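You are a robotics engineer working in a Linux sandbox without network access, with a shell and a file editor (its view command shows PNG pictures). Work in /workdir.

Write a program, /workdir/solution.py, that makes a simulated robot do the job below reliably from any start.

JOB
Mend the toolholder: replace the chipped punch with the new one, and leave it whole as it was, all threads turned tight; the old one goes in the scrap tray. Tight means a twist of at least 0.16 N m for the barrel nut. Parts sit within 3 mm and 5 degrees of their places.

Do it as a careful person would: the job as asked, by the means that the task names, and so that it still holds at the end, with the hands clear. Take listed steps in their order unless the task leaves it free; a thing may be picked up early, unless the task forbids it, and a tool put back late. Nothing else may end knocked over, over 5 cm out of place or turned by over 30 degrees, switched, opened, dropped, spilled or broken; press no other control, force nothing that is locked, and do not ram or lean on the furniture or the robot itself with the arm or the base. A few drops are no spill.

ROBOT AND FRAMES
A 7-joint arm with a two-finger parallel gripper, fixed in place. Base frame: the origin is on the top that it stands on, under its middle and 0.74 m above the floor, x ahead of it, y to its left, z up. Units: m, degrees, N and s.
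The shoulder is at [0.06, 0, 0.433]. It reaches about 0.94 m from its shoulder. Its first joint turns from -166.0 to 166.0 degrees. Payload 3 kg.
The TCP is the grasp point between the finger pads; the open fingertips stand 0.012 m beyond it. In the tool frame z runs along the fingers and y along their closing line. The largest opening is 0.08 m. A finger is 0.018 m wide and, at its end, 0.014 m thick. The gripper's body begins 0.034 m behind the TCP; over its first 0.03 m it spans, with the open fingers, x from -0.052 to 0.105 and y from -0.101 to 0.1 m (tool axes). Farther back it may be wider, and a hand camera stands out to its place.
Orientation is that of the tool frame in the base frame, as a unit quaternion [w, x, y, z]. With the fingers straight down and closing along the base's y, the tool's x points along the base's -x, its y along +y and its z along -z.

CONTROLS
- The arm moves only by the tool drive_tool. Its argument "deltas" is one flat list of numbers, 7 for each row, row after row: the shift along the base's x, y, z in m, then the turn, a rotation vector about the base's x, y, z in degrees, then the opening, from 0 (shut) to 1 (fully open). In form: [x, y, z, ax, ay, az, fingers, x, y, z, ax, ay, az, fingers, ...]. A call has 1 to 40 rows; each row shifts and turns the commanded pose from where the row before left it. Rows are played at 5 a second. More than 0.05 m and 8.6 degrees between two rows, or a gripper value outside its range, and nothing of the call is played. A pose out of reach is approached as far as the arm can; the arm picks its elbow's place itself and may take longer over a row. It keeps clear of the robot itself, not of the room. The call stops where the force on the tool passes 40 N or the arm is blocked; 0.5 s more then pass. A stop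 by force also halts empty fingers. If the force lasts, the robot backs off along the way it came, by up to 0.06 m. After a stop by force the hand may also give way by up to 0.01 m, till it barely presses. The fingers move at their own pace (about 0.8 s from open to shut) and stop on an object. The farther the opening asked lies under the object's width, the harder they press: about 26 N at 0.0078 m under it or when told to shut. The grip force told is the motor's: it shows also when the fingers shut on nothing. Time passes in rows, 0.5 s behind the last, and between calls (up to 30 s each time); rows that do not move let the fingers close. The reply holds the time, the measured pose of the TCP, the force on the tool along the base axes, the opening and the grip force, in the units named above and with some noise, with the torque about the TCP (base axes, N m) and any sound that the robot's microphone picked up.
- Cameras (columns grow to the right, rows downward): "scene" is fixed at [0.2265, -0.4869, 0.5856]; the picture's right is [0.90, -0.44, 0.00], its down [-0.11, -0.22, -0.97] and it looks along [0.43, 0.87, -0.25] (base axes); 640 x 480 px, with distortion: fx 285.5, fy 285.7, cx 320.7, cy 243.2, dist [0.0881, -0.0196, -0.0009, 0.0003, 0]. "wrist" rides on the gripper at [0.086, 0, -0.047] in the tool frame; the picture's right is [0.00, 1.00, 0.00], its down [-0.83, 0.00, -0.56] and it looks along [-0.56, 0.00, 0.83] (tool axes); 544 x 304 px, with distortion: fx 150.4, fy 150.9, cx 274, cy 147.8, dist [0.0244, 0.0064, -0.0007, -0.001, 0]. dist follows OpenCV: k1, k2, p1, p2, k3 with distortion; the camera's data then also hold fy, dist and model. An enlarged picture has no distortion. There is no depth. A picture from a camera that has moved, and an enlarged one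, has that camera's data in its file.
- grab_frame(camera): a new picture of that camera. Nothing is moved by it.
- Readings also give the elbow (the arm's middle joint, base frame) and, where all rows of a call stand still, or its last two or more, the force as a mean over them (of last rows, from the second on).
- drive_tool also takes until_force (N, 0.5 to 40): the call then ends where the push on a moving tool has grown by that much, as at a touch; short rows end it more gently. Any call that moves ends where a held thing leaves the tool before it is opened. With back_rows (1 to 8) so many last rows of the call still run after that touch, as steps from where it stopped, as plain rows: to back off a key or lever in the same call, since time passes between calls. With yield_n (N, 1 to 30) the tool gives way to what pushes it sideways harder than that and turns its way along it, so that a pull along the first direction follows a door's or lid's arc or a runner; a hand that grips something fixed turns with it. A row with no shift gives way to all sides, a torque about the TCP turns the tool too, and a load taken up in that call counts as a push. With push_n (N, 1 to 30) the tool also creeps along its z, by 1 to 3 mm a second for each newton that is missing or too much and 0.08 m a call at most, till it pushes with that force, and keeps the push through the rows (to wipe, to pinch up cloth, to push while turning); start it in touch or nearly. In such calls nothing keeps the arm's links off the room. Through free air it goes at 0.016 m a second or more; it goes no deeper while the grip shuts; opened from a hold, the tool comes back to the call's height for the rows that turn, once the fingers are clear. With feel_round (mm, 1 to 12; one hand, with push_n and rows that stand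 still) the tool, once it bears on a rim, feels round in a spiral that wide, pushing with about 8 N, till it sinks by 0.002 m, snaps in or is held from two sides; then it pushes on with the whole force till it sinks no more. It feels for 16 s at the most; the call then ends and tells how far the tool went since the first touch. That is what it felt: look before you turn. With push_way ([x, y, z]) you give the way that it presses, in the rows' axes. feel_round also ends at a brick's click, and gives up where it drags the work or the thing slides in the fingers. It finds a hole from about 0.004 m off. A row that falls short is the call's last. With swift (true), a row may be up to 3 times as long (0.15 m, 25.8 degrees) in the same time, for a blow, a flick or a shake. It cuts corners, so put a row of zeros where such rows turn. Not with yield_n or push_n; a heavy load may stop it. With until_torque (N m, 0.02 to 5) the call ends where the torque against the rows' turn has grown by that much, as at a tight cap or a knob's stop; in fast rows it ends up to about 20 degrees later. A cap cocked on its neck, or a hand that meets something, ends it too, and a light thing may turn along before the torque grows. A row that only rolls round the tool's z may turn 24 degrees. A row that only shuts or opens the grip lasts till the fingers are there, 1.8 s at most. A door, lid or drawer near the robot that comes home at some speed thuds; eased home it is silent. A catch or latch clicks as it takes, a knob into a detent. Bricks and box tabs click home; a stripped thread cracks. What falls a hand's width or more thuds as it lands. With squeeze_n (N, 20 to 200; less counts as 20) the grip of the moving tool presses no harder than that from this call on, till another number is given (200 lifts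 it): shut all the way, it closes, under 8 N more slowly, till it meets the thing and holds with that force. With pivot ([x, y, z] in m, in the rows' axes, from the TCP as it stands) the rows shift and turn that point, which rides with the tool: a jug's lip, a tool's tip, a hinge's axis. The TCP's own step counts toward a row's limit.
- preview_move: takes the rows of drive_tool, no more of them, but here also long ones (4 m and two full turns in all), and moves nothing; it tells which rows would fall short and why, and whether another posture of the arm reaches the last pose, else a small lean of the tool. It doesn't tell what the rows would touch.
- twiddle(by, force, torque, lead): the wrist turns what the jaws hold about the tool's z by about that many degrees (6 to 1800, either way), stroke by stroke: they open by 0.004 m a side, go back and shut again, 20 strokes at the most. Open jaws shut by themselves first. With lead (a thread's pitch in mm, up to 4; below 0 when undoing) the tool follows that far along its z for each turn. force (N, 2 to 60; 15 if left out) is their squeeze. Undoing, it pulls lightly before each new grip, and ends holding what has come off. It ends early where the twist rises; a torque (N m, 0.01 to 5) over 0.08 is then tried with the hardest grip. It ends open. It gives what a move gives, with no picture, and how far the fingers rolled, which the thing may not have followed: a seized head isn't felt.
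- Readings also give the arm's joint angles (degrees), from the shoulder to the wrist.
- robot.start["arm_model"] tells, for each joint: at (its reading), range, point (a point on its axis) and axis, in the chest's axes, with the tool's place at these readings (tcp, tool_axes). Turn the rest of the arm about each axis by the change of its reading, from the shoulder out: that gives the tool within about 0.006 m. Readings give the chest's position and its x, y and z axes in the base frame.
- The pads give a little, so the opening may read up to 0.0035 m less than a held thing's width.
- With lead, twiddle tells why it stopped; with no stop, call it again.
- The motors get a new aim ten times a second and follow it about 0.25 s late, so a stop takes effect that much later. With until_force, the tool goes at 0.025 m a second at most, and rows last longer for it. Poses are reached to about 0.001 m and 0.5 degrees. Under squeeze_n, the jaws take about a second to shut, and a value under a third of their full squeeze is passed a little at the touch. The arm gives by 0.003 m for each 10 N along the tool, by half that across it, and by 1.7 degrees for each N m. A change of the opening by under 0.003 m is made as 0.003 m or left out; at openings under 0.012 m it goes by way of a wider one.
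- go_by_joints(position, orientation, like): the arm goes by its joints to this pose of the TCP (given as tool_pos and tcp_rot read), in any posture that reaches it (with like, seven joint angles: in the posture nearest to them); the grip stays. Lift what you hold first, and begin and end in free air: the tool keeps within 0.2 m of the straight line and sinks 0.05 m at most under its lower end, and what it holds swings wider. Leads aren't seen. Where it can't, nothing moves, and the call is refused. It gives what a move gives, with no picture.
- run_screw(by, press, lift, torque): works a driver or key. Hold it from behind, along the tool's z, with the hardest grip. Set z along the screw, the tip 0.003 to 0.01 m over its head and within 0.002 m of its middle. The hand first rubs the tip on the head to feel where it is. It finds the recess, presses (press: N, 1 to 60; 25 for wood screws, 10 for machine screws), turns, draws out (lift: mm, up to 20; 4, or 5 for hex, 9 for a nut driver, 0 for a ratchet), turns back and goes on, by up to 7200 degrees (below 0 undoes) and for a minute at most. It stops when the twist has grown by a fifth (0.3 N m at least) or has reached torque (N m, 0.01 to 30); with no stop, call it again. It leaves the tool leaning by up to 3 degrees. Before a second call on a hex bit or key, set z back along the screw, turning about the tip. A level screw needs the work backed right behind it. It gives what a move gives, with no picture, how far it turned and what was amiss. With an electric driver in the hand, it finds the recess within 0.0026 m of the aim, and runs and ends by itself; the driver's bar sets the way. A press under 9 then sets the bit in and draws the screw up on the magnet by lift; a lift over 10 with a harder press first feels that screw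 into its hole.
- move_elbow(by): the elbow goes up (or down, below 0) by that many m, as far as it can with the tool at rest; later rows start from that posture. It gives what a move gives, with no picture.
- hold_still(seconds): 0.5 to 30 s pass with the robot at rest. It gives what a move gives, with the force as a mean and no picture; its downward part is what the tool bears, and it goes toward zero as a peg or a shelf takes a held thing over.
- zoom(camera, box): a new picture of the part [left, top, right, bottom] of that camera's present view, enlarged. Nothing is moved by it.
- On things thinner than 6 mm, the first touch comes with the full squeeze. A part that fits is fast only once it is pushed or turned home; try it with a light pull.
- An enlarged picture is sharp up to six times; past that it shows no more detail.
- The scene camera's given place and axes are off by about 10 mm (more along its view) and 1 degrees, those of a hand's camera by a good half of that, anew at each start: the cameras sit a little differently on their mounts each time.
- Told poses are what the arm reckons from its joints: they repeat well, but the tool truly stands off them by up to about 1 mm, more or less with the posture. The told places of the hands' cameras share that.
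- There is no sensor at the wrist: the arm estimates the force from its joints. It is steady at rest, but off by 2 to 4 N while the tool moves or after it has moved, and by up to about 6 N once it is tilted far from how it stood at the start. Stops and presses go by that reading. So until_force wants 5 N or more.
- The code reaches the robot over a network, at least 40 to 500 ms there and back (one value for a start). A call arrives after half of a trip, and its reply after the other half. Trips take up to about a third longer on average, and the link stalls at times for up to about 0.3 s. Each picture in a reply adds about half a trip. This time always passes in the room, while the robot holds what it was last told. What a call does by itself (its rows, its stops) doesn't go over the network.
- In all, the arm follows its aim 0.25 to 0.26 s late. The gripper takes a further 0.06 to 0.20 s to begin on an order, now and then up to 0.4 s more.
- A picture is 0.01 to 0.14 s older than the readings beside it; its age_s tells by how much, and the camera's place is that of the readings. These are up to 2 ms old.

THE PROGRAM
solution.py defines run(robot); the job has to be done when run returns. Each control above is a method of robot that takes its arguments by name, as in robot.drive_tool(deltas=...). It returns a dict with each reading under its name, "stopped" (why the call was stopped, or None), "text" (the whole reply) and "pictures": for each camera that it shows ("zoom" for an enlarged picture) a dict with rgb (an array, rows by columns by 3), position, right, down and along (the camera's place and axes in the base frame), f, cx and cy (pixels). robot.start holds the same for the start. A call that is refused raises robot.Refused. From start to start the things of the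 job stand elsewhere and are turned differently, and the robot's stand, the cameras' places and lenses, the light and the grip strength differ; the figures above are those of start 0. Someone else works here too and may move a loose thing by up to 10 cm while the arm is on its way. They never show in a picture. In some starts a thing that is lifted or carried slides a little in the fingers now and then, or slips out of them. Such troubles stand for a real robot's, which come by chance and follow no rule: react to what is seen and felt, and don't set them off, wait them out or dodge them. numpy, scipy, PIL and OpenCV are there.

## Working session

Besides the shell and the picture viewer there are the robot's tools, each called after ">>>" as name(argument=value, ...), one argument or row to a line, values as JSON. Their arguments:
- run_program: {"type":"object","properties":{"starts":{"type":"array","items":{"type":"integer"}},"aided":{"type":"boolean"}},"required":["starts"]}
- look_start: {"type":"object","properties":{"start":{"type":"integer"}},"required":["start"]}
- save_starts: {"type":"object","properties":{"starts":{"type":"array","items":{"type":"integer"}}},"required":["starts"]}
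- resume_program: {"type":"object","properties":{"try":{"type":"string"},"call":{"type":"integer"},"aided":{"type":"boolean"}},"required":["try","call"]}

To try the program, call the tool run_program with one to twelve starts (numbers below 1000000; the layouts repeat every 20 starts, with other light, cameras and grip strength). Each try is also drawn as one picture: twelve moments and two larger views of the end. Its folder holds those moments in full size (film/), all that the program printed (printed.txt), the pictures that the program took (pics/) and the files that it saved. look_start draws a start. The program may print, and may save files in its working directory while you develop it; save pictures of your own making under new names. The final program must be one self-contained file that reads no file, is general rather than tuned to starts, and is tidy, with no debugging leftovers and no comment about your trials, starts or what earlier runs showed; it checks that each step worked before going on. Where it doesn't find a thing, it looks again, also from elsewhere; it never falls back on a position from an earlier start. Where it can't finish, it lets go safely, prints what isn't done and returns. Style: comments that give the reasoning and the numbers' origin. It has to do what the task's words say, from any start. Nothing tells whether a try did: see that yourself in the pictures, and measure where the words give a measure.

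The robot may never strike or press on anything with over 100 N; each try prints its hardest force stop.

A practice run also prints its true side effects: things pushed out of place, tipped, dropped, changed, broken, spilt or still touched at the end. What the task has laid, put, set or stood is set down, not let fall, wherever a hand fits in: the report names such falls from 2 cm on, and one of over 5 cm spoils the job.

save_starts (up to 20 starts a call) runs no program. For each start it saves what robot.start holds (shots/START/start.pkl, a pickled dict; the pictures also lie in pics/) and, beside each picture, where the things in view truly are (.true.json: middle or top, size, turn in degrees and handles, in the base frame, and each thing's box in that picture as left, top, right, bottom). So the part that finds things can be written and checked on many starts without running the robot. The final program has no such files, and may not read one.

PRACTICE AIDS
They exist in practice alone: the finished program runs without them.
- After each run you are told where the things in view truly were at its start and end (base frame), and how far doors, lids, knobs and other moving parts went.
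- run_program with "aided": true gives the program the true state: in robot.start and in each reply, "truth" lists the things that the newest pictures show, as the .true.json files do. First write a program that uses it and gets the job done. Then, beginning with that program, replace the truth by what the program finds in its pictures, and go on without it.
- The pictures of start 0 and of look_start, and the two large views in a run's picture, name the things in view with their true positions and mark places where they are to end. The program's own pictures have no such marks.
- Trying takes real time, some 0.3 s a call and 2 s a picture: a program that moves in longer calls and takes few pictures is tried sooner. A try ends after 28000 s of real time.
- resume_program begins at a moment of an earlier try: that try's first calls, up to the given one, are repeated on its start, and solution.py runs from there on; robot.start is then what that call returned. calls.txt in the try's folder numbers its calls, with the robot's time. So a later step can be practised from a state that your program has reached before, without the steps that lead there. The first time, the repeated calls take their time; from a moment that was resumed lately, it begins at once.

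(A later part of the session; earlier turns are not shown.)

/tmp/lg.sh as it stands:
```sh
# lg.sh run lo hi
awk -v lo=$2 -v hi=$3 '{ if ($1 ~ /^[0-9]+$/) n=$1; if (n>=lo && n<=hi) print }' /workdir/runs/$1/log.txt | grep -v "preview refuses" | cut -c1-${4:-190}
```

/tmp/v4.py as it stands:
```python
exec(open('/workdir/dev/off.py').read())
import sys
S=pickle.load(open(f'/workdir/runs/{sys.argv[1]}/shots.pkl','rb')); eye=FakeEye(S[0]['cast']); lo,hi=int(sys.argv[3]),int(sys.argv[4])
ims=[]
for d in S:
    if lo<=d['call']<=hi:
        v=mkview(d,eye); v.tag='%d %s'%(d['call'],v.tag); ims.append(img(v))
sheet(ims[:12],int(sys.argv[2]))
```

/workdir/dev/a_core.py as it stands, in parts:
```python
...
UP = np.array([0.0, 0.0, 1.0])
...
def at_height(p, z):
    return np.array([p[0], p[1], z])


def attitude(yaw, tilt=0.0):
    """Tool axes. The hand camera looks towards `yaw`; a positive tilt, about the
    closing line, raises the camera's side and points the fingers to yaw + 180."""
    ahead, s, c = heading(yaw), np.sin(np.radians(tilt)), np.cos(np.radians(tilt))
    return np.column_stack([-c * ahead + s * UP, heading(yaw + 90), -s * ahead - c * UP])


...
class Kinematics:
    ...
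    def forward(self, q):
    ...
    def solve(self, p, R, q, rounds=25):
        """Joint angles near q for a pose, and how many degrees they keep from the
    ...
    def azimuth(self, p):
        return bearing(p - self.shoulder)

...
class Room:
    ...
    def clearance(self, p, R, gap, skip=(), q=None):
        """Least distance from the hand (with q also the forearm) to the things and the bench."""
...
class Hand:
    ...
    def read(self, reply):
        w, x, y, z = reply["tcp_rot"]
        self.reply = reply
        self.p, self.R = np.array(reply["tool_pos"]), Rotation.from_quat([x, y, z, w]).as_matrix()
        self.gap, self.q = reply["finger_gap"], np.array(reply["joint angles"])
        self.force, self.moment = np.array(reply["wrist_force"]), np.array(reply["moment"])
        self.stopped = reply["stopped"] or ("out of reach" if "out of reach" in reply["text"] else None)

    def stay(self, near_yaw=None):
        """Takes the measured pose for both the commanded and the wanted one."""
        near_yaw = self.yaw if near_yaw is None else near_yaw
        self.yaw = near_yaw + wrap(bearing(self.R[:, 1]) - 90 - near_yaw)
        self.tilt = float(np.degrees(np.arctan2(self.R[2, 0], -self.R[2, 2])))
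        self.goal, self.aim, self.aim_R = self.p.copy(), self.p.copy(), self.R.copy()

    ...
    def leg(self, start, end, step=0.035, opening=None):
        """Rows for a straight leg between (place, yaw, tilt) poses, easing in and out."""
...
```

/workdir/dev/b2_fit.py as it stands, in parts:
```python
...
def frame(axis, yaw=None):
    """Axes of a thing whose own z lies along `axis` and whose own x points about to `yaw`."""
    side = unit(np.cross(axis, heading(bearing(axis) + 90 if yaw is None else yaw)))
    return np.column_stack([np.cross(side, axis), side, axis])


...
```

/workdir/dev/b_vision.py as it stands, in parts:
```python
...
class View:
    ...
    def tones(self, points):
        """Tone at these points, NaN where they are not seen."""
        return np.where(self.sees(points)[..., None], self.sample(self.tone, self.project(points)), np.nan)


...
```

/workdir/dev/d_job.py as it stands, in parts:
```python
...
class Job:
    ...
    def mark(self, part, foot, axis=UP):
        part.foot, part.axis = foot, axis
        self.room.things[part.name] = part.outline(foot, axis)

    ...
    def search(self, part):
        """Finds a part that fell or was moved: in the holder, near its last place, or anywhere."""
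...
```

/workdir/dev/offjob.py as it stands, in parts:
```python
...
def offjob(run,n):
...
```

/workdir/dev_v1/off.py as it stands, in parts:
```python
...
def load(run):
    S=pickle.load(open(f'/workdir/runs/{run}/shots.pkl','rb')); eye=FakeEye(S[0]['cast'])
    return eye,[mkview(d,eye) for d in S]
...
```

```bash
cd /workdir; sed -i 's/grep -v "preview refuses"/grep -v "preview refuses\\| fallen \\|  truth"/' /tmp/lg.sh; echo 101; sh /tmp/lg.sh 026_start101 118 126 150;  sh /tmp/lg.sh 026_start101 268 284 150; echo 102;  sh /tmp/lg.sh 026_start102 100 260 150 | head -50; echo 103; sh /tmp/lg.sh 026_start103 150 330 150 | head -40
```

```text
101
119 199.9 held punch collar foot [-11.8888   0.0274  10.8928] lean 45.35 change [-0.0662 -0.027   0.0695  0.1452] like 0.72 gap 0.0296
122 205.3 touch punch collar [ 0.0489 -0.1423  3.8869] stopped in row 4: the force on the tool changed by [0.2 2.1 2.7]
123 206.2 TROUBLE something is in the way on the mat
123 206.2 parking punch collar [0.0591 0.5724 0.    ] (0.01863758796875015, -40.000000000000014, 45)
123 206.2 plan punch collar (0.01824901117768802, -39.99999999999997, 45.3535308844766)
269 431.0 held stripper nose foot [-1.5681  0.0543 19.1973] lean 0.3735 change [-0.1703  0.0163  0.0997  0.1368] like 0.72 gap 0.0196
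272 437.9 touch stripper nose [-0.7578  0.1811 -0.1071] stopped in row 9: the force on the tool changed by [0.3 0.9 1.1]
277 442.0 fitted stripper nose [-0.1246 -0.0666 -0.0426] like 0.71
277 442.0 plan grip barrel nut (0.023103195637080316, 280.0, 0) 0.058 0.05
277 442.0 UNWIND [ 45.7  47.4  31.8 102.7 -36.2  40.6 -57.4]
279 447.1 TROUBLE no free way for the hand
102
102 160.6 TROUBLE a part slipped out of the fingers
106 164.6 fitted stripper spring [-0.1416 -0.5158 -0.7191] like 0.02
109 167.0 fitted stripper spring [-0.0441 -0.3669 -0.877 ] like 0.03
112 170.5 fitted stripper spring [ 0.435  -0.5469 -1.1032] like 0.02
121 180.7 searching stripper spring [0.1713392084327579, 0.5743321964588141, 0.1284216 0.11
130 194.0 searching stripper spring [0.1713392084327579, 0.5743321964588141, 0.1284216 0.2
136 202.8 examined stripper spring [0.3329 0.7919 0.0063] [-0.1103 -0.3492  0.9305] 0.04248
142 206.2 examined stripper spring [0.3321 0.7778 0.0129] [-0.3184  0.888   0.3319] 0.04408
148 209.5 examined stripper spring [0.3421 0.7958 0.0168] [-0.5842 -0.7807  0.2218] 0.06889
154 212.8 examined stripper spring [0.3306 0.7991 0.0084] [ 0.0481 -0.6863  0.7257] 0.007015
163 225.9 searching stripper spring [0.18274405497625235, 0.5866956803193151, 0.0] 0.28
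169 241.9 examined stripper spring [0.1291 0.2907 0.0361] [-0.3394 -0.9308  0.1356] 0.004667
175 252.4 examined stripper spring [0.1209 0.2741 0.0122] [-0.3773 -0.9261  0.0023] 0.04788
181 262.9 examined stripper spring [0.1038 0.2681 0.0135] [ 0.8714 -0.4905 -0.0087] -0.01218
187 273.4 examined stripper spring [0.1034 0.2671 0.0118] [ 0.8731 -0.4872  0.0173] 0.0001416
187 273.4 TROUBLE the stripper spring is not to be seen
191 277.8 fitted stripper spring [ 0.0218  0.1675 -0.3688] like -0.01
194 283.0 fitted stripper spring [-0.1156 -0.4627 -1.0208] like 0.03
197 286.5 fitted stripper spring [-0.1025 -0.2403  0.1154] like -0.01
206 296.8 searching stripper spring [0.1713392084327579, 0.5743321964588141, 0.1284216 0.11
215 309.9 searching stripper spring [0.1713392084327579, 0.5743321964588141, 0.1284216 0.2
221 318.9 examined stripper spring [0.3345 0.7907 0.0035] [-0.155  -0.259   0.9533] 0.007284
227 322.3 examined stripper spring [0.3319 0.7739 0.0029] [-0.1504  0.2276  0.9621] 0.06006
236 335.9 searching stripper spring [0.18274405497625235, 0.5866956803193151, 0.0] 0.28
242 353.1 examined stripper spring [0.129  0.2906 0.0364] [-0.3487 -0.9288  0.1256] -0.003166
248 363.5 examined stripper spring [0.1219 0.274  0.0123] [-0.3801 -0.9249  0.0021] 0.0703
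254 374.0 examined stripper spring [0.1197 0.2726 0.0138] [-0.4665 -0.8819 -0.0681] 0.0163
260 384.7 examined stripper spring [0.1032 0.2668 0.0105] [ 0.8425 -0.5384  0.0175] -0.007282
260 384.7 TROUBLE the stripper spring is not to be seen
103
155 251.7 examined punch collar [0.2275 0.5928 0.0093] [-0.6573  0.6508  0.38  ] 0.2337
161 263.0 examined punch collar [0.2028 0.5771 0.0134] [-0.7508  0.5259  0.3997] 0.1521
164 264.8 fitted chipped punch [-0.0882 -0.0161  0.2833] like 0.70
164 264.8 TROUBLE no room for the hand at the punch collar
168 268.2 fitted punch collar [ 0.2802 -0.3102 -0.4274] like 0.15
171 272.1 fitted punch collar [-0.0796 -0.2625 -0.1316] like 0.15
174 276.0 fitted punch collar [ 0.36   -0.2692 -0.2913] like 0.15
183 287.2 searching punch collar [0.2049557285686137, 0.5693499690092759, 0.0139591 0.11
189 300.5 examined punch collar [0.2042 0.589  0.0131] [-0.8973  0.0862  0.4329] 0.03104
195 311.8 examined punch collar [0.2053 0.5859 0.0132] [-0.8601  0.3269  0.3917] 0.07153
201 319.7 examined punch collar [0.2031 0.5741 0.0119] [-0.8386  0.439   0.3226] 0.1644
207 329.3 examined punch collar [0.2246 0.5956 0.0123] [-0.8574  0.3569  0.3708] 0.0875
216 341.4 searching punch collar [0.2049557285686137, 0.5693499690092759, 0.0139591 0.2
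222 357.2 examined punch collar [0.2255 0.5914 0.0115] [-0.7378  0.6454  0.1976] 0.1269
228 366.7 examined punch collar [0.2262 0.5898 0.0136] [-0.705  0.708  0.041] 0.2517
234 376.6 examined punch collar [0.2214 0.5903 0.0125] [-0.8988  0.3638  0.2444] 0.04061
240 386.1 examined punch collar [0.2238 0.5941 0.0101] [-0.7497  0.4523  0.4831] 0.1609
249 398.5 searching punch collar [0.1829734873377847, 0.5863959567561502, 0.0] 0.28
      MOVED 251 leaflet [-0.057, 0.656, 0.133] 50.0 [-0.505, 0.328, 0.133] 45.0
      MOVED 251 leaflet [-0.505, 0.328, 0.133] 45.0 [-0.057, 0.656, 0.133] 50.0
      MOVED 252 leaflet [-0.057, 0.656, 0.133] 50.0 [-0.505, 0.328, 0.133] 45.0
      MOVED 252 leaflet [-0.505, 0.328, 0.133] 45.0 [-0.057, 0.656, 0.133] 50.0
      MOVED 253 leaflet [-0.057, 0.656, 0.133] 50.0 [-0.505, 0.328, 0.133] 45.0
      MOVED 253 leaflet [-0.505, 0.328, 0.133] 45.0 [-0.057, 0.656, 0.133] 50.0
      MOVED 254 leaflet [-0.057, 0.656, 0.133] 50.0 [-0.505, 0.328, 0.133] 45.0
      MOVED 254 leaflet [-0.505, 0.328, 0.133] 45.0 [-0.057, 0.656, 0.133] 50.0
      MOVED 255 leaflet [-0.057, 0.656, 0.133] 50.0 [-0.505, 0.328, 0.133] 45.0
      MOVED 255 leaflet [-0.505, 0.328, 0.133] 45.0 [-0.057, 0.656, 0.133] 50.0
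      MOVED 256 leaflet [-0.057, 0.656, 0.133] 50.0 [-0.505, 0.328, 0.133] 45.0
      MOVED 256 leaflet [-0.505, 0.328, 0.133] 45.0 [-0.057, 0.656, 0.133] 50.0
      MOVED 257 leaflet [-0.057, 0.656, 0.133] 50.0 [-0.505, 0.328, 0.133] 45.0
      MOVED 257 leaflet [-0.505, 0.328, 0.133] 45.0 [-0.057, 0.656, 0.133] 50.0
      MOVED 258 leaflet [-0.057, 0.656, 0.133] 50.0 [-0.505, 0.328, 0.133] 45.0
      MOVED 258 leaflet [-0.505, 0.328, 0.133] 45.0 [-0.057, 0.656, 0.133] 50.0
      MOVED 259 leaflet [-0.057, 0.656, 0.133] 50.0 [-0.505, 0.328, 0.133] 45.0
      MOVED 259 leaflet [-0.505, 0.328, 0.133] 45.0 [-0.057, 0.656, 0.133] 50.0
      MOVED 260 leaflet [-0.057, 0.656, 0.133] 50.0 [-0.505, 0.328, 0.133] 45.0
      MOVED 260 leaflet [-0.505, 0.328, 0.133] 45.0 [-0.057, 0.656, 0.133] 50.0
      MOVED 261 leaflet [-0.057, 0.656, 0.133] 50.0 [-0.505, 0.328, 0.133] 45.0
      MOVED 261 leaflet [-0.505, 0.328, 0.133] 45.0 [-0.057, 0.656, 0.133] 50.0
```

```bash
cd /workdir; sed -i 's/\\|  truth"/\\|  truth\\|MOVED.*leaflet"/' /tmp/lg.sh; echo 103; sh /tmp/lg.sh 026_start103 120 154 150; grep "truth punch collar" runs/026_start103/log.txt | uniq | head -12;  echo 111; sh /tmp/lg.sh 026_start111 100 260 150 | head -48;  grep "truth punch collar" runs/026_start111/log.txt | uniq | head -12
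```

```text
103
122 204.6 fitted punch collar [-0.1671 -0.3116 -0.3113] like 0.16
125 206.2 fitted punch collar [-0.1722 -0.3764 -0.5118] like 0.15
128 210.9 fitted punch collar [ 0.2945 -0.3594 -0.3565] like 0.15
137 222.1 searching punch collar [0.2080073545389022, 0.5511238108215524, 0.1350948 0.11
143 234.9 examined punch collar [0.2031 0.5773 0.0141] [-0.7681  0.4992  0.4011] 0.134
149 242.8 examined punch collar [0.205  0.5693 0.0103] [-0.6578  0.6583  0.366 ] 0.4088
          truth punch collar [0.184, 0.587, 0.133] tilt 0 yaw 45.0
          truth punch collar [0.365, 0.557, 0.015] tilt 90 yaw 22.0
111
101 163.7 sight stripper nose [ 0.0848  0.5159 -0.0005] moved [ 0.2739 -0.3493 -0.4512] like 0.85
101 163.7 plan grip stripper spring (0.029168846978405542, 180.0, 45) 0.042 0.019
106 173.9 gripped stripper spring 0.0252 39.4 [-0.2944  0.1725  0.1   ]
108 176.7 held stripper spring foot [-13.1094  -0.1026  13.5643] lean 45.28 change [ 0.1899 -0.2749 -0.1506  0.283 ] like 0.81 gap 0.0252
108 176.7 plan stripper spring (0.027229616068016653, -70.00000000000001, 45.28300641311181)
112 187.6 held stripper spring foot [-13.248   -0.0535  13.535 ] lean 45.67 change [-0.1386  0.0491 -0.0292  0.3854] like 0.88 gap 0.0252
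115 193.8 touch stripper spring [-0.0896 -0.2474 -0.0348] stopped in row 7: the force on the tool changed by [-1.6 -3.5  2.2]
118 196.2 sight stripper spring [0.1741 0.4159 0.0001] moved [-0.4397 -0.3761  0.0988] like 0.89
118 196.2 plan grip punch collar (0.024507028608652642, -60.000000000000014, 45) 0.046 0.016
123 206.0 gripped punch collar 0.029 40.6 [ 0.0056 -0.3275 -0.0492]
125 208.9 held punch collar foot [-11.6108  -0.1048  12.1881] lean 45.14 change [-0.2894 -0.2617  0.4589  0.1415] like 0.77 gap 0.029
125 208.9 plan punch collar (0.012918071451056877, 220.0, 45.14145950366034)
      STOP 128 FORCED: the held thing left the tool 0.0 [0.1812, 0.5125, 0.1479]
128 213.2 TROUBLE a part slipped out of the fingers
132 217.7 fitted punch collar [-0.2486  0.1923  0.3   ] like 0.09
135 220.8 fitted punch collar [-0.2403 -0.2638  0.082 ] like 0.10
138 227.1 fitted punch collar [0.6601 0.0939 0.034 ] like 0.13
147 237.2 searching punch collar [0.1809326908090032, 0.5127219658842238, 0.1310699 0.11
153 250.7 examined punch collar [0.2218 0.5119 0.0118] [-0.6608  0.6661  0.3458] 0.2566
159 261.9 examined punch collar [0.2207 0.5105 0.0111] [-0.832   0.4877  0.2644] 0.06739
165 271.1 examined punch collar [0.199  0.5511 0.0112] [-0.6754  0.7126  0.1898] 0.266
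171 283.4 examined punch collar [0.2271 0.5212 0.0122] [-0.7206  0.6833  0.1176] 0.05085
180 295.2 searching punch collar [0.1809326908090032, 0.5127219658842238, 0.1310699 0.2
186 312.0 examined punch collar [0.2211 0.5135 0.0171] [-0.7247  0.6759  0.1339] 0.0956
192 323.0 examined punch collar [0.2262 0.5179 0.0147] [-0.5159  0.8566 -0.0104] 0.29
198 334.0 examined punch collar [0.2257 0.517  0.0156] [-0.8078  0.586  -0.0636] 0.06632
204 345.9 examined punch collar [0.2093 0.5236 0.01  ] [-0.9342  0.3     0.1933] 0.06752
213 356.9 searching punch collar [0.18449435762164074, 0.5162274511399098, 0.0] 0.28
219 378.7 examined punch collar [0.2239 0.5157 0.01  ] [-0.7064  0.7013  0.0956] 0.06271
225 389.7 examined punch collar [0.225  0.5183 0.0152] [-0.6474  0.762  -0.0123] 0.1067
231 401.3 examined punch collar [0.2078 0.5004 0.0158] [-0.7105  0.6923  0.1259] 0.1245
242 401.3 UNWIND [ -68.9  -33.8  147.1  128.6   39.9   27.5 -127.3]
255 411.0 TROUBLE no free way for the hand
259 417.8 fitted punch collar [ 0.7178  0.0659 -0.0739] like 0.11
          truth punch collar [0.184, 0.516, 0.132] tilt 0 yaw 44.0
          truth punch collar [0.05, 0.412, 0.007] tilt 180 yaw -168.0
```

```bash
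cd /workdir; echo 104; sh /tmp/lg.sh 026_start104 200 260 150; sh /tmp/lg.sh 026_start104 385 600 150; grep "truth new punch" runs/026_start104/log.txt | uniq | head -20
```

```text
104
201 294.4 examined new punch [0.2033 0.5153 0.0647] [ 0.6342  0.0385 -0.7722] 0.3012
207 304.9 examined new punch [0.1842 0.5241 0.012 ] [ 0.9957 -0.0922  0.0008] 0.2687
207 304.9 plan grip new punch (0.0040208943765814254, 20.767251110703896, 48) 0.028 0.02
211 316.4 blocked stopped in row 20: the force on the tool changed b  changed by as much as was asked; the commanded po [0.0011 0.001  0.0152] [ 0.9  
211 316.4 TROUBLE the fingers do not get round the new punch
215 321.1 fitted new punch [-0.1721  0.2637 -0.3856] like 0.09
218 323.9 fitted new punch [-0.275  -0.1296 -0.4598] like 0.05
221 329.8 fitted new punch [-0.2205  0.0103  0.3757] like 0.01
230 338.9 searching new punch [0.1884813611317845, 0.5181119789607929, 0.0415698 0.11
236 348.1 examined new punch [0.1877 0.5179 0.0393] [ 0.8929  0.0133 -0.45  ] 0.4797
242 358.7 examined new punch [0.1891 0.5182 0.0415] [ 0.8759  0.0118 -0.4823] 0.5085
248 369.1 examined new punch [0.2008 0.5142 0.0618] [ 0.6717  0.061  -0.7383] 0.3267
254 376.6 examined new punch [0.3109 0.5948 0.0988] [ 0.2499  0.5972 -0.7622] 0.03849
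254 376.6 plan grip new punch (0.0039046957682736826, 20.771943690585488, 48) 0.028 0.02
258 387.9 blocked stopped in row 21: the force on the tool changed b  changed by as much as was asked; the commanded po [0.0011 0.001  0.0142] [0.4 0.
258 387.9 TROUBLE the fingers do not get round the new punch
389 586.4 examined new punch [0.2008 0.519  0.0626] [ 0.6699 -0.0003 -0.7425] 0.3305
395 593.7 examined new punch [0.3313 0.6534 0.0289] [-0.2145 -0.63    0.7464] 0.05151
395 593.7 plan grip new punch (0.002028683057001591, 168.3815117681687, -22) 0.028 0.035
400 603.9 gripped new punch 0.0109 40.5 [0.4407 0.6753 0.2913]
      STOP 402 FORCED: the held thing left the tool 0.0 [0.2215, 0.5202, 0.0472]
402 606.8 TROUBLE a part slipped out of the fingers
406 611.1 fitted new punch [ 0.3533 -0.0634 -0.5261] like 0.03
409 615.6 fitted new punch [ 0.1077 -0.2807 -0.4507] like 0.05
412 620.0 fitted new punch [ 0.3604 -0.0541 -0.5889] like 0.03
421 629.1 searching new punch [0.19130101761452611, 0.5258321815072211, 0.064220 0.11
427 637.2 examined new punch [0.3362 0.6473 0.0309] [-0.3109 -0.5523  0.7735] -0.007811
436 648.2 searching new punch [0.19130101761452611, 0.5258321815072211, 0.064220 0.2
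442 658.0 examined new punch [0.3643 0.6394 0.0693] [ 0.2806  0.5509 -0.786 ] 0.09553
451 669.8 searching new punch [0.18408122201145455, 0.5161882147801311, 0.0] 0.28
457 683.1 examined new punch [0.3853 0.682  0.0046] [-0.2486 -0.4961  0.832 ] 0.07895
457 683.1 TROUBLE the new punch is not to be seen
461 687.2 fitted new punch [ 0.1637 -0.1026 -0.3248] like 0.03
464 691.6 fitted new punch [ 0.1302 -0.3079 -0.4895] like 0.04
467 696.1 fitted new punch [ 0.2834 -0.1823 -0.4031] like 0.03
476 705.8 searching new punch [0.19130101761452611, 0.5258321815072211, 0.064220 0.11
482 715.0 examined new punch [0.1924 0.5482 0.0234] [ 0.6679 -0.731  -0.1398] 0.4267
488 722.4 examined new punch [0.3109 0.596  0.0986] [ 0.2893  0.5892 -0.7544] 0.04239
494 732.5 examined new punch [0.1918 0.5492 0.0219] [ 0.6577 -0.7483 -0.0864] 0.5704
500 743.0 examined new punch [0.193  0.5497 0.0252] [ 0.6414 -0.7563 -0.1289] 0.4268
500 743.0 plan grip new punch (0.004245090479616135, 151.30957670205333, -22) 0.028 0.056
503 746.4 sight new punch [0.1912 0.5493 0.0215] moved [-0.5884  0.1558 -0.3512] like 0.65
506 750.6 gripped new punch 0.0142 39.5 [2.3944 4.0577 2.7433]
506 750.6 TROUBLE the new punch is not between the fingers
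510 755.8 fitted new punch [ 0.276  -0.2598 -0.4455] like 0.03
513 760.2 fitted new punch [-0.2231 -0.2948 -0.5551] like 0.05
516 764.6 fitted new punch [ 0.335  -0.0735 -0.5752] like 0.03
525 773.8 searching new punch [0.1911767773864788, 0.5493495054804558, 0.0218673 0.11
531 783.1 examined new punch [0.1921 0.5488 0.029 ] [ 0.6689 -0.7054 -0.2346] 0.2719
537 793.7 examined new punch [0.1897 0.5495 0.0216] [ 0.692  -0.7167 -0.0859] 0.6372
537 793.7 plan grip new punch (0.003120382013444622, 153.99565387580748, -22) 0.028 0.056
540 797.2 sight new punch [0.1891 0.5494 0.0213] moved [-0.586  -0.0819 -0.2681] like 0.73
543 801.4 gripped new punch 0.0144 39.9 [4.1318 2.9525 2.7188]
543 801.4 TROUBLE the new punch is not between the fingers
547 807.9 fitted new punch [ 0.2951 -0.1425 -0.3942] like 0.03
550 812.6 fitted new punch [-0.0293 -0.2444 -0.284 ] like 0.05
553 817.0 fitted new punch [ 0.243  -0.1001 -0.4014] like 0.03
562 826.3 searching new punch [0.1891142352508702, 0.5493844468490755, 0.0215604 0.11
568 835.4 examined new punch [0.1877 0.5523 0.0215] [ 0.6752 -0.7339 -0.0741] 0.6474
568 835.4 plan grip new punch (0.0034281360768720257, 152.610722566021, -22) 0.028 0.056
571 838.8 sight new punch [0.1871 0.552  0.0212] moved [-0.5089 -0.3299 -0.343 ] like 0.72
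574 843.2 gripped new punch 0.0123 40.8 [5.4417 4.4143 3.0106]
576 844.9 held new punch foot [-51.9763   6.5683  28.0558] lean 72.53 change [-0.7852 -0.0634 -1.2006  0.011 ] like 0.05 gap 0.0122
576 844.9 plan new punch (0.035772103961243515, 210.00000000000003, 72.52340183360245)
      STOP 586 FORCED: the held thing left the tool 0.0 [0.1715, 0.4172, 0.2357]
      MOVED 586 scrap tray [0.323, 0.46, 0.014] -99.0 [0.326, 0.459, 0.014] -100.0
586 855.2 TROUBLE a part slipped out of the fingers
596 865.4 searching new punch [0.14237398280476526, 0.3976916872246428, 0.187829 0.11
          truth new punch [0.332, 0.66, 0.05] tilt 0 yaw 18.0
          truth new punch [0.332, 0.66, 0.08] tilt 0 yaw 18.0
          truth new punch [0.226, 0.517, 0.027] tilt 127 yaw -161.0
          truth new punch [0.226, 0.519, 0.027] tilt 127 yaw -162.0
          truth new punch [0.226, 0.52, 0.027] tilt 127 yaw -154.0
          truth new punch [0.218, 0.519, 0.019] tilt 95 yaw -143.0
          truth new punch [0.217, 0.521, 0.019] tilt 95 yaw -170.0
          truth new punch [0.214, 0.523, 0.019] tilt 94 yaw 61.0
          truth new punch [0.214, 0.526, 0.039] tilt 62 yaw 36.0
          truth new punch [0.25, 0.498, 0.013] tilt 84 yaw -129.0
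          truth new punch [0.251, 0.498, 0.044] tilt 84 yaw -133.0
          truth new punch [0.187, 0.518, 0.098] tilt 6 yaw -45.0
          truth new punch [0.184, 0.516, 0.071] tilt 0 yaw -45.0
```

```bash
cd /workdir; for f in runs/025_start*/log.txt runs/026_start*/log.txt; do grep -B4 "STOP.*left the tool" $f | grep -v "truth" | awk -v f=$f '/STOP/{ if ($0 !~ /FORCED/) {print f, "|", substr(prev,1,50), "|", $2, $(NF-3), $(NF-2),$(NF-1),$NF}} {prev=$0}'; done | cut -c6-170; grep -h "STOP.*left the tool" runs/025_start*/log.txt | head -1; grep -h "not where it was" runs/02[56]*/log.txt | wc -l; grep -H "MOVED" runs/02[056]*/log.txt | grep -v leaflet | cut -c6-150 | head -30
```

```text
025_start14/log.txt | 140 209.7 plan chipped punch (0.014378176870974594 | {'t': 0.0 [0.3468, 0.6356, 0.1754]
025_start14/log.txt | 256 409.4 gripped stripper nose 0.0195 23.7 [ 0.21 | {'t': 0.0 [0.0902, 0.5312, 0.0485]
025_start14/log.txt | 282 444.3 gripped stripper nose 0.0195 23.5 [0.282 | {'t': 0.0 [0.0913, 0.5302, 0.0493]
025_start15/log.txt | 169 283.9 plan punch collar (0.02549197436247261,  | {'t': 0.0 [0.2146, 0.5166, 0.1155]
025_start16/log.txt |  83 129.8 plan stripper nose (0.025021108715596676 | {'t': 0.0 [0.1647, 0.479, 0.1441]
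025_start26/log.txt |  64  95.5 unscrew 1260 -0.19 [-2.7  0.   1.3] None | {'t': 0.0264 [0.2896, 0.551, 0.1752]
025_start28/log.txt |  64  97.9 unscrew 1260 -0.06 [2.1 1.8 0.2] None | {'t': 0.0177 [0.2185, 0.6225, 0.1758]
025_start28/log.txt | 249 393.2 gripped barrel nut 0.0417 38.8 [-0.2121  | {'t': 0.0105 [0.1494, 0.653, 0.0802]
025_start4/log.txt | 192 335.1 plan stripper spring (0.0404824375467442 | {'t': 0.0 [0.0233, 0.4498, 0.1479]
026_start110/log.txt | 110 192.5 plan stripper spring (0.0329399503961087 | 112 0.0 [0.4246, 0.2755, 0.1473]
026_start110/log.txt | 140 247.9 plan stripper spring (0.0332818104293155 | 142 0.0 [0.4325, 0.2843, 0.1477]
      STOP {'t': 213.7, 'n': 142} stopped in row 14: the held thing left the tool; the commanded pose is now the measured one 0.0 [0.3468, 0.6356, 0.1754]
4
026_start103/log.txt:      MOVED 118 scrap tray [0.401, 0.597, 0.014] 83.0 [0.421, 0.597, 0.014] 95.0
026_start104/log.txt:      MOVED 586 scrap tray [0.323, 0.46, 0.014] -99.0 [0.326, 0.459, 0.014] -100.0
026_start109/log.txt:      MOVED 189 punch block [0.323, 0.715, 0.011] 40.0 [0.325, 0.716, 0.011] 39.0
026_start109/log.txt:      MOVED 218 scrap tray [0.194, 0.794, 0.014] -136.0 [0.195, 0.796, 0.014] -136.0
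026_start109/log.txt:      MOVED 219 scrap tray [0.195, 0.796, 0.014] -136.0 [0.195, 0.798, 0.014] -136.0
026_start109/log.txt:      MOVED 239 scrap tray [0.195, 0.798, 0.014] -136.0 [0.196, 0.8, 0.014] -136.0
026_start109/log.txt:      MOVED 281 scrap tray [0.197, 0.802, 0.014] -136.0 [0.197, 0.804, 0.014] -136.0
026_start109/log.txt:      MOVED 302 scrap tray [0.197, 0.804, 0.014] -135.0 [0.198, 0.806, 0.014] -135.0
026_start109/log.txt:      MOVED 345 scrap tray [0.198, 0.809, 0.014] -136.0 [0.198, 0.812, 0.014] -135.0
026_start109/log.txt:      MOVED 407 scrap tray [0.197, 0.815, 0.014] -135.0 [0.197, 0.817, 0.014] -135.0
026_start109/log.txt:      MOVED 428 scrap tray [0.197, 0.816, 0.014] -135.0 [0.197, 0.818, 0.014] -135.0
026_start109/log.txt:      MOVED 429 scrap tray [0.197, 0.818, 0.014] -135.0 [0.196, 0.82, 0.014] -136.0
026_start109/log.txt:      MOVED 450 scrap tray [0.195, 0.82, 0.014] -136.0 [0.194, 0.822, 0.014] -138.0
```

```bash
cd /workdir; echo 109; sh /tmp/lg.sh 026_start109 186 242 170; echo 110; sh /tmp/lg.sh 026_start110 455 470 170;  sh /tmp/lg.sh 026_start110 540 660 170; grep "truth barrel nut" runs/026_start110/log.txt | uniq | tail -12; echo 107;  sh /tmp/lg.sh 026_start107 400 475 170
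```

```text
109
186 324.7 held new punch foot [ 0.0062  0.088  55.9825] lean -0.1116 change [-0.4684  0.1715  0.1796 -0.1116] like 0.70 gap 0.0114
186 324.7 plan new punch (0.05899020174312891, 150.0, -0.11160890799694333)
      STOP 189 FORCED: the held thing left the tool 0.0 [0.2186, 0.6225, 0.1137]
      MOVED 189 punch block [0.323, 0.715, 0.011] 40.0 [0.325, 0.716, 0.011] 39.0
189 330.9 TROUBLE a part slipped out of the fingers
193 334.0 fitted new punch [ 0.0843 -0.3972 -0.5048] like 0.04
196 337.8 fitted new punch [-0.4379 -0.1535 -0.6455] like 0.03
199 342.0 fitted new punch [ 0.0554 -0.419  -0.3854] like 0.03
208 354.1 searching new punch [0.21828687563751156, 0.622262770675656, 0.0577187 0.11
214 364.5 examined new punch [0.1852 0.7136 0.0078] [ 0.8138  0.5796 -0.042 ] 0.6391
214 364.5 plan grip new punch (0.002204087841760383, 215.45624208593586, -12) 0.028 0.02
217 369.8 sight new punch [0.1849 0.7138 0.0091] moved [-0.2527  0.2836 -0.1813] like 0.64
      MOVED 218 scrap tray [0.194, 0.794, 0.014] -136.0 [0.195, 0.796, 0.014] -136.0
      MOVED 219 scrap tray [0.195, 0.796, 0.014] -136.0 [0.195, 0.798, 0.014] -136.0
219 372.6 blocked stopped in row 3: the force on the tool changed by changed by as much as was asked; the commanded pos [0.001  0.0027 0.0266] [-0.4  2.1  3.7]
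219 372.6 TROUBLE the fingers do not get round the new punch
229 385.8 searching new punch [0.18491063247075196, 0.7138394810711695, 0.009328 0.11
235 395.6 examined new punch [0.1852 0.7138 0.0077] [ 0.8136  0.5802 -0.0392] 0.6476
235 395.6 plan grip new punch (0.00244258712346281, 215.49353766107527, -12) 0.028 0.02
238 400.9 sight new punch [0.185  0.7138 0.0091] moved [-0.1733 -0.0635 -0.1818] like 0.54
      MOVED 239 scrap tray [0.195, 0.798, 0.014] -136.0 [0.196, 0.8, 0.014] -136.0
240 403.6 blocked stopped in row 2: the force on the tool changed by changed by as much as was asked; the commanded pos [0.0007 0.0027 0.0268] [-0.2 -0.2  1.6]
240 403.6 TROUBLE the fingers do not get round the new punch
110
456 853.0 sight barrel nut [ 0.3856  0.444  -0.0005] moved [ 0.3603  0.257  -0.5274] like 0.82
459 858.2 gripped barrel nut 0.0418 26.2 [ 0.3167 -0.3932  0.2   ]
461 859.9 held barrel nut foot [-0.8497 -0.059  50.9357] lean -0.2485 change [-0.3517 -0.1352  0.7329 -0.2485] like 0.84 gap 0.0418
461 859.9 plan barrel nut (0.04798240024307409, 139.99999999999997, -0.24848833325005953)
      STOP 464 FORCED: the held thing left the tool 0.0 [0.3859, 0.4439, 0.1433]
464 865.6 TROUBLE a part slipped out of the fingers
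541 1041.1 examined barrel nut [0.523  0.3101 0.0182] [-0.1475 -0.9883  0.0391] 0.1424
541 1041.1 TROUBLE the barrel nut is not to be seen
551 1054.8 searching barrel nut [0.3734728706933625, 0.465553854142214, 0.09889445 0.11
557 1064.1 examined barrel nut [0.3751 0.4477 0.0141] [0.2677 0.8628 0.4289] 0.2813
563 1072.8 examined barrel nut [0.3858 0.463  0.0552] [-0.0549 -0.0291 -0.9981] 0.1132
569 1081.5 examined barrel nut [0.3875 0.4598 0.0552] [-0.2421  0.025  -0.9699] 0.2207
575 1090.1 examined barrel nut [0.3855 0.437  0.0185] [-0.109   0.9687  0.2229] 0.1872
584 1103.2 searching barrel nut [0.3734728706933625, 0.465553854142214, 0.09889445 0.2
590 1126.9 examined barrel nut [0.1142 0.3208 0.0406] [ 0.8813 -0.0027 -0.4726] 0.3209
598 1140.2 examined barrel nut [0.1301 0.3151 0.0517] [ 0.8255  0.0751 -0.5593] 0.08756
604 1149.4 examined barrel nut [0.1288 0.3139 0.0511] [ 0.8128  0.1274 -0.5684] 0.06176
610 1157.9 examined barrel nut [0.199  0.5415 0.015 ] [-0.6837  0.2388  0.6895] 0.05963
619 1173.4 searching barrel nut [0.5453845889843669, 0.2844173813318601, 0.0] 0.28
625 1199.5 examined barrel nut [0.5176 0.2767 0.056 ] [-0.0269  0.0055 -0.9996] 0.0638
632 1220.7 examined barrel nut [0.5146 0.2535 0.0164] [0.1583 0.9839 0.0831] 0.09817
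      STOP 637 stopped in row 34: the force on the tool passed its limit at 40 N (the readings are from after the stop); the commanded pose is now the measured one 0.058 
637 1239.0 TROUBLE the arm was stopped on its way (stopped in row 34: the force on the tool passed its limit at 40 N (the readings are from after the stop); the commanded
647 1252.4 searching barrel nut [0.3734728706933625, 0.465553854142214, 0.09889445 0.11
653 1262.3 examined barrel nut [ 0.3748  0.461  -0.0001] [-0.0007 -0.0052  1.    ] 0.7426
656 1266.7 fitted stripper nose [ 0.0314  0.3698 -0.498 ] like 0.71
656 1266.7 plan grip barrel nut (0.026656576403461942, 90.0, 0) 0.058 0.05
659 1271.0 sight barrel nut [ 0.3746  0.4615 -0.0006] moved [-0.2107  0.5622 -0.5514] like 0.70
          truth barrel nut [0.545, 0.284, 0.152] tilt 0 yaw -178.0
          truth barrel nut [0.386, 0.443, 0.062] tilt 0 yaw 136.0
          truth barrel nut [0.385, 0.444, 0.029] tilt 0 yaw 135.0
          truth barrel nut [0.385, 0.444, 0.058] tilt 0 yaw 135.0
          truth barrel nut [0.375, 0.461, 0.029] tilt 0 yaw 136.0
          truth barrel nut [0.373, 0.461, 0.058] tilt 0 yaw 136.0
          truth barrel nut [0.545, 0.285, 0.151] tilt 0 yaw -173.0
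          truth barrel nut [0.545, 0.285, 0.06] tilt 0 yaw -174.0
107
402 668.1 touch stripper spring [-0.2361  0.178  -0.0535] stopped in row 8: the force on the tool changed by [-0.7  2.1 -0.6]
407 674.0 fitted stripper spring [ 0.2456  0.3389 -0.111 ] like 0.71
407 674.0 plan grip stripper nose (0.024210741119069873, 190.0, 0) 0.036 0.0185
410 682.5 sight stripper nose [ 0.0143  0.4361 -0.    ] moved [ 0.4841 -5.4362 -0.0064] like 0.00
410 682.5 TROUBLE the stripper nose is not where it was
420 694.5 searching stripper nose [0.01381012292921734, 0.44156423642990295, -0.0] 0.11
426 706.0 examined stripper nose [-0.0593  0.4237  0.0006] [0.1628 0.0147 0.9865] 0.4322
432 717.4 examined stripper nose [-0.054   0.4234  0.0172] [-0.0472  0.0089 -0.9988] 0.3348
438 728.5 examined stripper nose [-0.059   0.4241  0.0074] [ 0.6257 -0.0337  0.7793] 0.1801
444 739.5 examined stripper nose [-0.0487  0.4185  0.0105] [-0.8796  0.4755  0.0165] 0.3273
447 743.3 fitted stripper spring [-0.3794  0.2898 -0.3581] like 0.68
447 743.3 plan grip stripper nose (0.00975264803676501, 240.0, 0) 0.036 0.0185
450 747.9 sight stripper nose [-0.0592  0.4249  0.0022] moved [ 0.084   1.2435 -0.1016] like 0.42
453 752.4 gripped stripper nose 0.0194 29.6 [ 0.0269 -0.2837  0.2601]
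455 754.1 held stripper nose foot [-1.7222 -0.1489 18.4052] lean 5.245 change [-0.1973  0.0166 -0.2716 -0.2037] like 0.66 gap 0.0194
455 754.1 TROUBLE the stripper nose has to be gripped anew
455 754.1 plan stripper nose (0.025066997885766405, 280.0, 5.245090222809055)
458 759.5 held stripper nose foot [-1.6736 -0.1368 18.4024] lean 5.125 change [ 0.0486  0.0121 -0.0028 -0.1203] like 0.61 gap 0.0194
461 765.3 touch stripper nose [-0.2454  0.2467  2.7216] stopped in row 5: the force on the tool changed by [ 0.   0.8 -0.7]
462 766.1 TROUBLE something is in the way on the mat
462 766.1 parking stripper nose [0.3139 0.6661 0.    ] (0.031506731263093085, 140.0, 0)
462 766.1 plan stripper nose (0.025467139066582992, 150.0, 5.124792334032788)
465 773.3 held stripper nose foot [-5.1427 -0.0608 21.1988] lean 4.791 change [-3.4692  0.076   2.7963 -0.3335] like 0.74 gap 0.0194
468 780.0 touch stripper nose [ 0.611   0.9229 -0.6542] stopped in row 9: the force on the tool changed by [-0.2  0.6 -0.5]
471 782.5 sight stripper nose [ 0.3153  0.6655 -0.0005] moved [ 1.4197 -0.6561 -0.4962] like 0.81
474 786.5 fitted stripper spring [-0.2518  0.2885 -0.0217] like 0.65
474 786.5 plan grip stripper nose (0.030120768337256805, 140.0, 0) 0.036 0.0185
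```

```bash
cd /workdir; sh /tmp/lg.sh 026_start110 465 500 170; grep -A14 "^474.*searching" runs/026_start110/log.txt | cut -c1-120; grep "STOP 637" runs/026_start110/log.txt | cut -c140-; sed -n '/^63[3-8] /p' runs/026_start110/calls.txt | cut -c1-200; python3 /tmp/v4.py 026_start110 3 466 492
```

```text
474 879.8 searching barrel nut [0.3734728706933625, 0.465553854142214, 0.09889445 0.11
483 896.1 searching barrel nut [0.3734728706933625, 0.465553854142214, 0.09889445 0.2
489 919.0 examined barrel nut [0.1027 0.3216 0.0165] [ 0.9998 -0.0112  0.0172] 0.3115
495 928.9 examined barrel nut [0.1234 0.316  0.0473] [ 0.9277  0.0415 -0.3711] 0.2123
474 879.8 searching barrel nut [0.3734728706933625, 0.465553854142214, 0.09889445 0.11
483 896.1 searching barrel nut [0.3734728706933625, 0.465553854142214, 0.09889445 0.2
483 896.1 fallen barrel nut [0.1612 0.3207 0.0206] [-1.     -0.001   0.0014] 0.38
483 896.1 fallen barrel nut [0.1263 0.3204 0.0394] [ 0.8972  0.0251 -0.441 ] 0.3657
483 896.1 fallen barrel nut [0.1175 0.3209 0.0404] [ 0.8981 -0.0087 -0.4397] 0.3617
483 896.1 fallen barrel nut [0.4968 0.2916 0.0179] [0.9997 0.0076 0.0212] 0.3492
483 896.1 fallen barrel nut [0.1611 0.3207 0.0361] [-0.9295 -0.0008 -0.3689] 0.3258
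483 896.1 fallen barrel nut [0.3008 0.733  0.045 ] [-0.2274 -0.8824 -0.4118] 0.3237
483 896.1 fallen barrel nut [0.1226 0.3323 0.0432] [ 0.8762 -0.2043 -0.4365] 0.3225
483 896.1 fallen barrel nut [0.1906 0.5193 0.0102] [-0.6047  0.3011  0.7373] 0.302
483 896.1 fallen barrel nut [0.1208 0.3205 0.0231] [ 0.9982  0.0154 -0.0588] 0.3013
483 896.1 fallen barrel nut [0.1156 0.3206 0.0178] [0.8929 0.0047 0.4503] 0.2914
483 896.1 fallen barrel nut [0.1804 0.3211 0.0404] [-0.927  -0.0102 -0.375 ] 0.2833
483 896.1 fallen barrel nut [0.1485 0.2892 0.0195] [-0.1261  0.9912 -0.0398] 0.277
483 896.1 fallen barrel nut [0.5134 0.2934 0.0046] [0.279  0.0433 0.9593] 0.2721
 is now the measured one 0.058 [0.2019, 0.5993, 0.1543]
633 1222.1 s preview_move
634 1230.5 s drive_tool
635 1230.8 s zoom
636 1231.5 s preview_move
637 1239.0 s drive_tool
638 1240.1 s drive_tool
```

View /tmp/a.png

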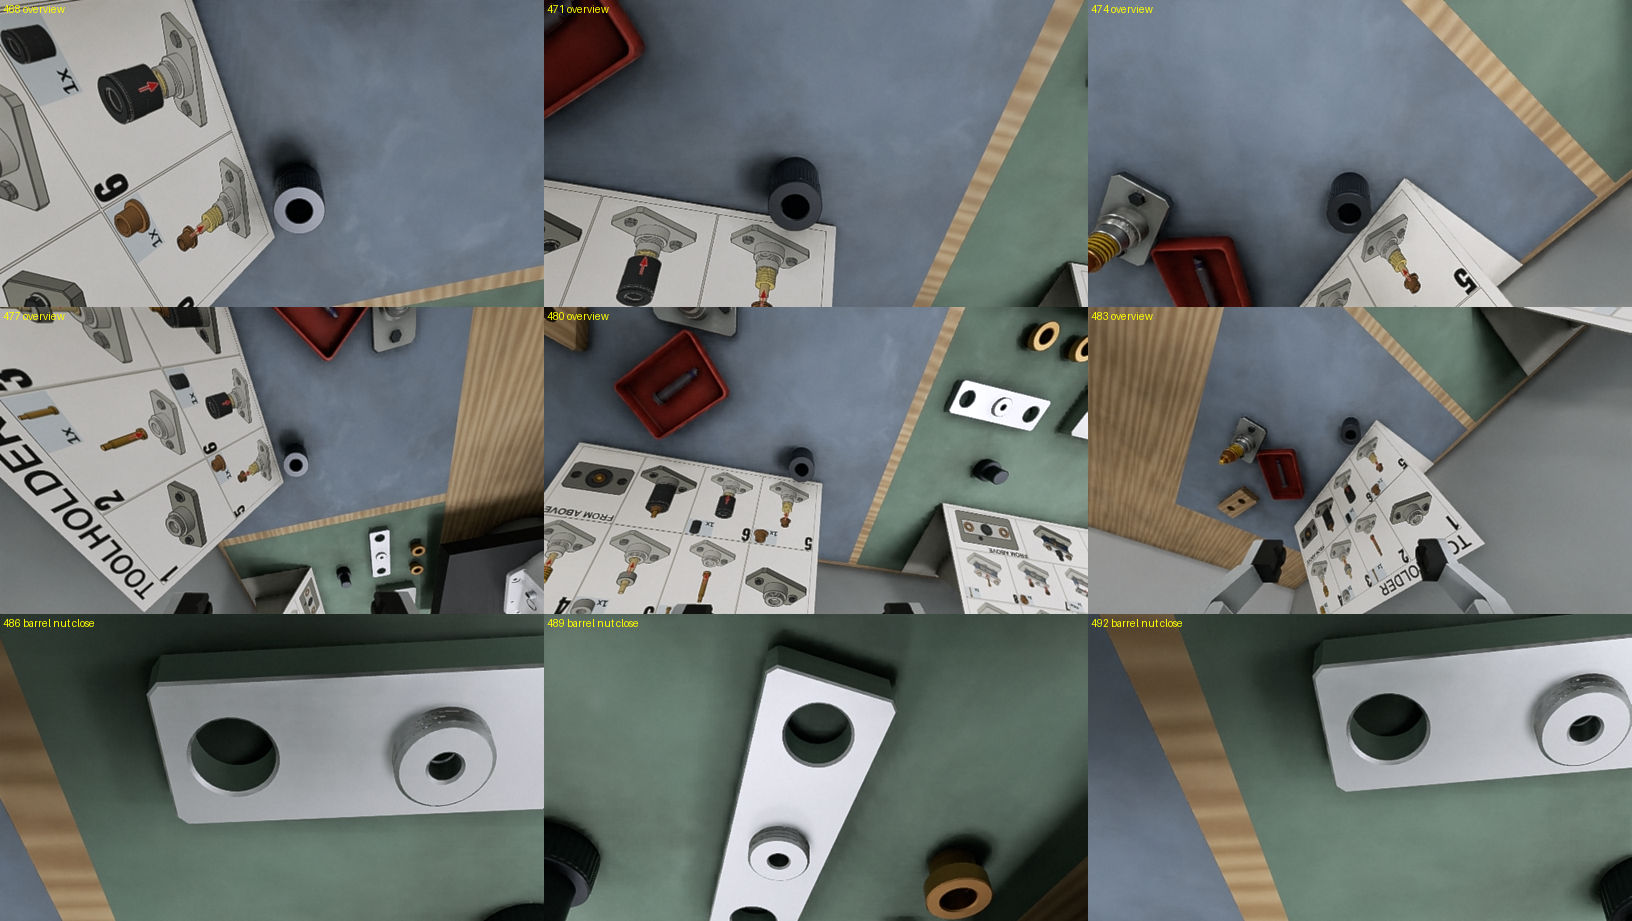

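```bash
cd /workdir; cat > /tmp/s3.py <<'E'
exec(open('/workdir/dev/offjob.py').read())
def note(*a): pass
job,eye,V=offjob('026_start110',10)
ov=[v for v in V if v.tag=='overview' ]
S=pickle.load(open('/workdir/runs/026_start110/shots.pkl','rb'))
ov=[v for v,d in zip(V,S) if d['call'] in (468,471,474)]
pts=np.array([.375,.461,0])+np.array([[.015,0,.057],[0,-.02,.03],[0,-.02,.01],[-.015,0,.05],[-.06,-.04,0]])
for v in ov: print(v.tones(pts).T)
print(job.leaflet, (pts[0]-at_height(job.leaflet,0))@frame(UP,job.leaflet[2]))
job,eye,V=offjob('026_start101',1)
h=job.hand
import re
log=open('/workdir/runs/026_start101/log.txt').read()
print([l for l in log.split('\n') if 'sight barrel' in l or 'parking barrel' in l])
f=np.array([float(x) for x in re.search(r'sight barrel nut \[(.*?)\]',log).group(1).split()]); job.mark(job.nut,at_height(f,0))
h.q=np.array([45.7,47.4,31.8,102.7,-36.2,40.6,-57.4]); h.p,h.R=h.kinematics.forward(h.q)[:2]; h.stay(h.kinematics.azimuth(h.p)+100); print(h.p,h.yaw,h.tilt,h.kinematics.azimuth(f))
start=(at_height(h.goal,.141),h.yaw,h.tilt); end=(at_height(f,.141),280,0)
q=h.q
for p,yaw,tilt,_ in h.leg(start,end)[::2]+[(*end,0)]:
    R=attitude(yaw,tilt); q,m=h.kinematics.solve(p,R,q,10)
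    print(p,round(yaw),q.round(0),m,round(job.room.clearance(p,R,.058),4),round(job.room.clearance(p,R,.058,q=q),4))
E
python3 /tmp/s3.py
```

```text
[[ 5.0453  3.8166  3.9608  4.9386  4.8628]
 [-0.0234 -0.1364 -0.1221 -0.0275 -0.0924]
 [ 0.0833  0.1599  0.153   0.0768  0.1065]]
[[ 4.0272  3.299   3.3592  4.2166  4.8471]
 [-0.0338 -0.2042 -0.1932 -0.0372 -0.1   ]
 [ 0.084   0.2132  0.1895  0.0874  0.1097]]
[[ 3.7006  3.7616  3.7762  3.8799  4.9438]
 [-0.0595 -0.135  -0.1449 -0.0465 -0.1002]
 [ 0.0702  0.1541  0.1375  0.0923  0.116 ]]
[0.539  0.4991 0.4485] [-0.1493 -0.037   0.057 ]
[' 31  40.8 parking barrel nut [-0.0109  0.6124  0.    ] (0.022690932909869052, 280.0, 0)', ' 76 122.7 sight barrel nut [-0.0116  0.6118 -0.0001] moved [-0.6414 -0.5707 -0.0611] like 0.75', '301 484.2 sight barrel nut [-0.0114  0.6119 -0.0002] moved [ 0.147  -0.0481 -0.1509] like 0.75']
[0.2196 0.6222 0.1399] 154.98203937910753 -0.21621023563024339 96.68538000116352
[0.2149 0.622  0.141 ] 158 [ 46.  47.  32. 103. -36.  40. -59.] 18.224011124821423 0.0316 0.0316
[0.1919 0.621  0.141 ] 170 [ 46.  47.  34. 105. -38.  40. -69.] 16.491191437842872 0.0328 0.0328
[0.1648 0.6198 0.141 ] 185 [ 48.  46.  34. 106. -39.  40. -80.] 15.847513911786926 0.0532 0.0532
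[0.1378 0.6185 0.141 ] 199 [ 49.  46.  35. 107. -40.  40. -92.] 15.44013782856954 0.0566 0.0566
[0.1108 0.6173 0.141 ] 214 [  51.   46.   35.  108.  -40.   39. -103.] 15.181933206225096 0.0294 0.0294
[0.0837 0.6161 0.141 ] 228 [  54.   45.   35.  109.  -40.   39. -115.] 15.00219045666929 0.0111 0.0111
[0.0567 0.6149 0.141 ] 243 [  56.   45.   35.  109.  -41.   39. -127.] 14.83721003587398 0.0169 0.0169
[0.0296 0.6137 0.141 ] 258 [  58.   45.   35.  109.  -41.   39. -139.] 14.608296665674601 0.0182 0.0182
[0.0026 0.6124 0.141 ] 272 [  60.   46.   36.  109.  -41.   39. -151.] 14.197838014235707 -0.0105 -0.0105
[-0.0116  0.6118  0.141 ] 280 [  61.   46.   36.  109.  -42.   40. -157.] 13.684780063363576 -0.001 -0.001
[-0.0116  0.6118  0.141 ] 280 [  62.   46.   36.  109.  -41.   39. -157.] 14.418366053324583 -0.001 -0.001
```

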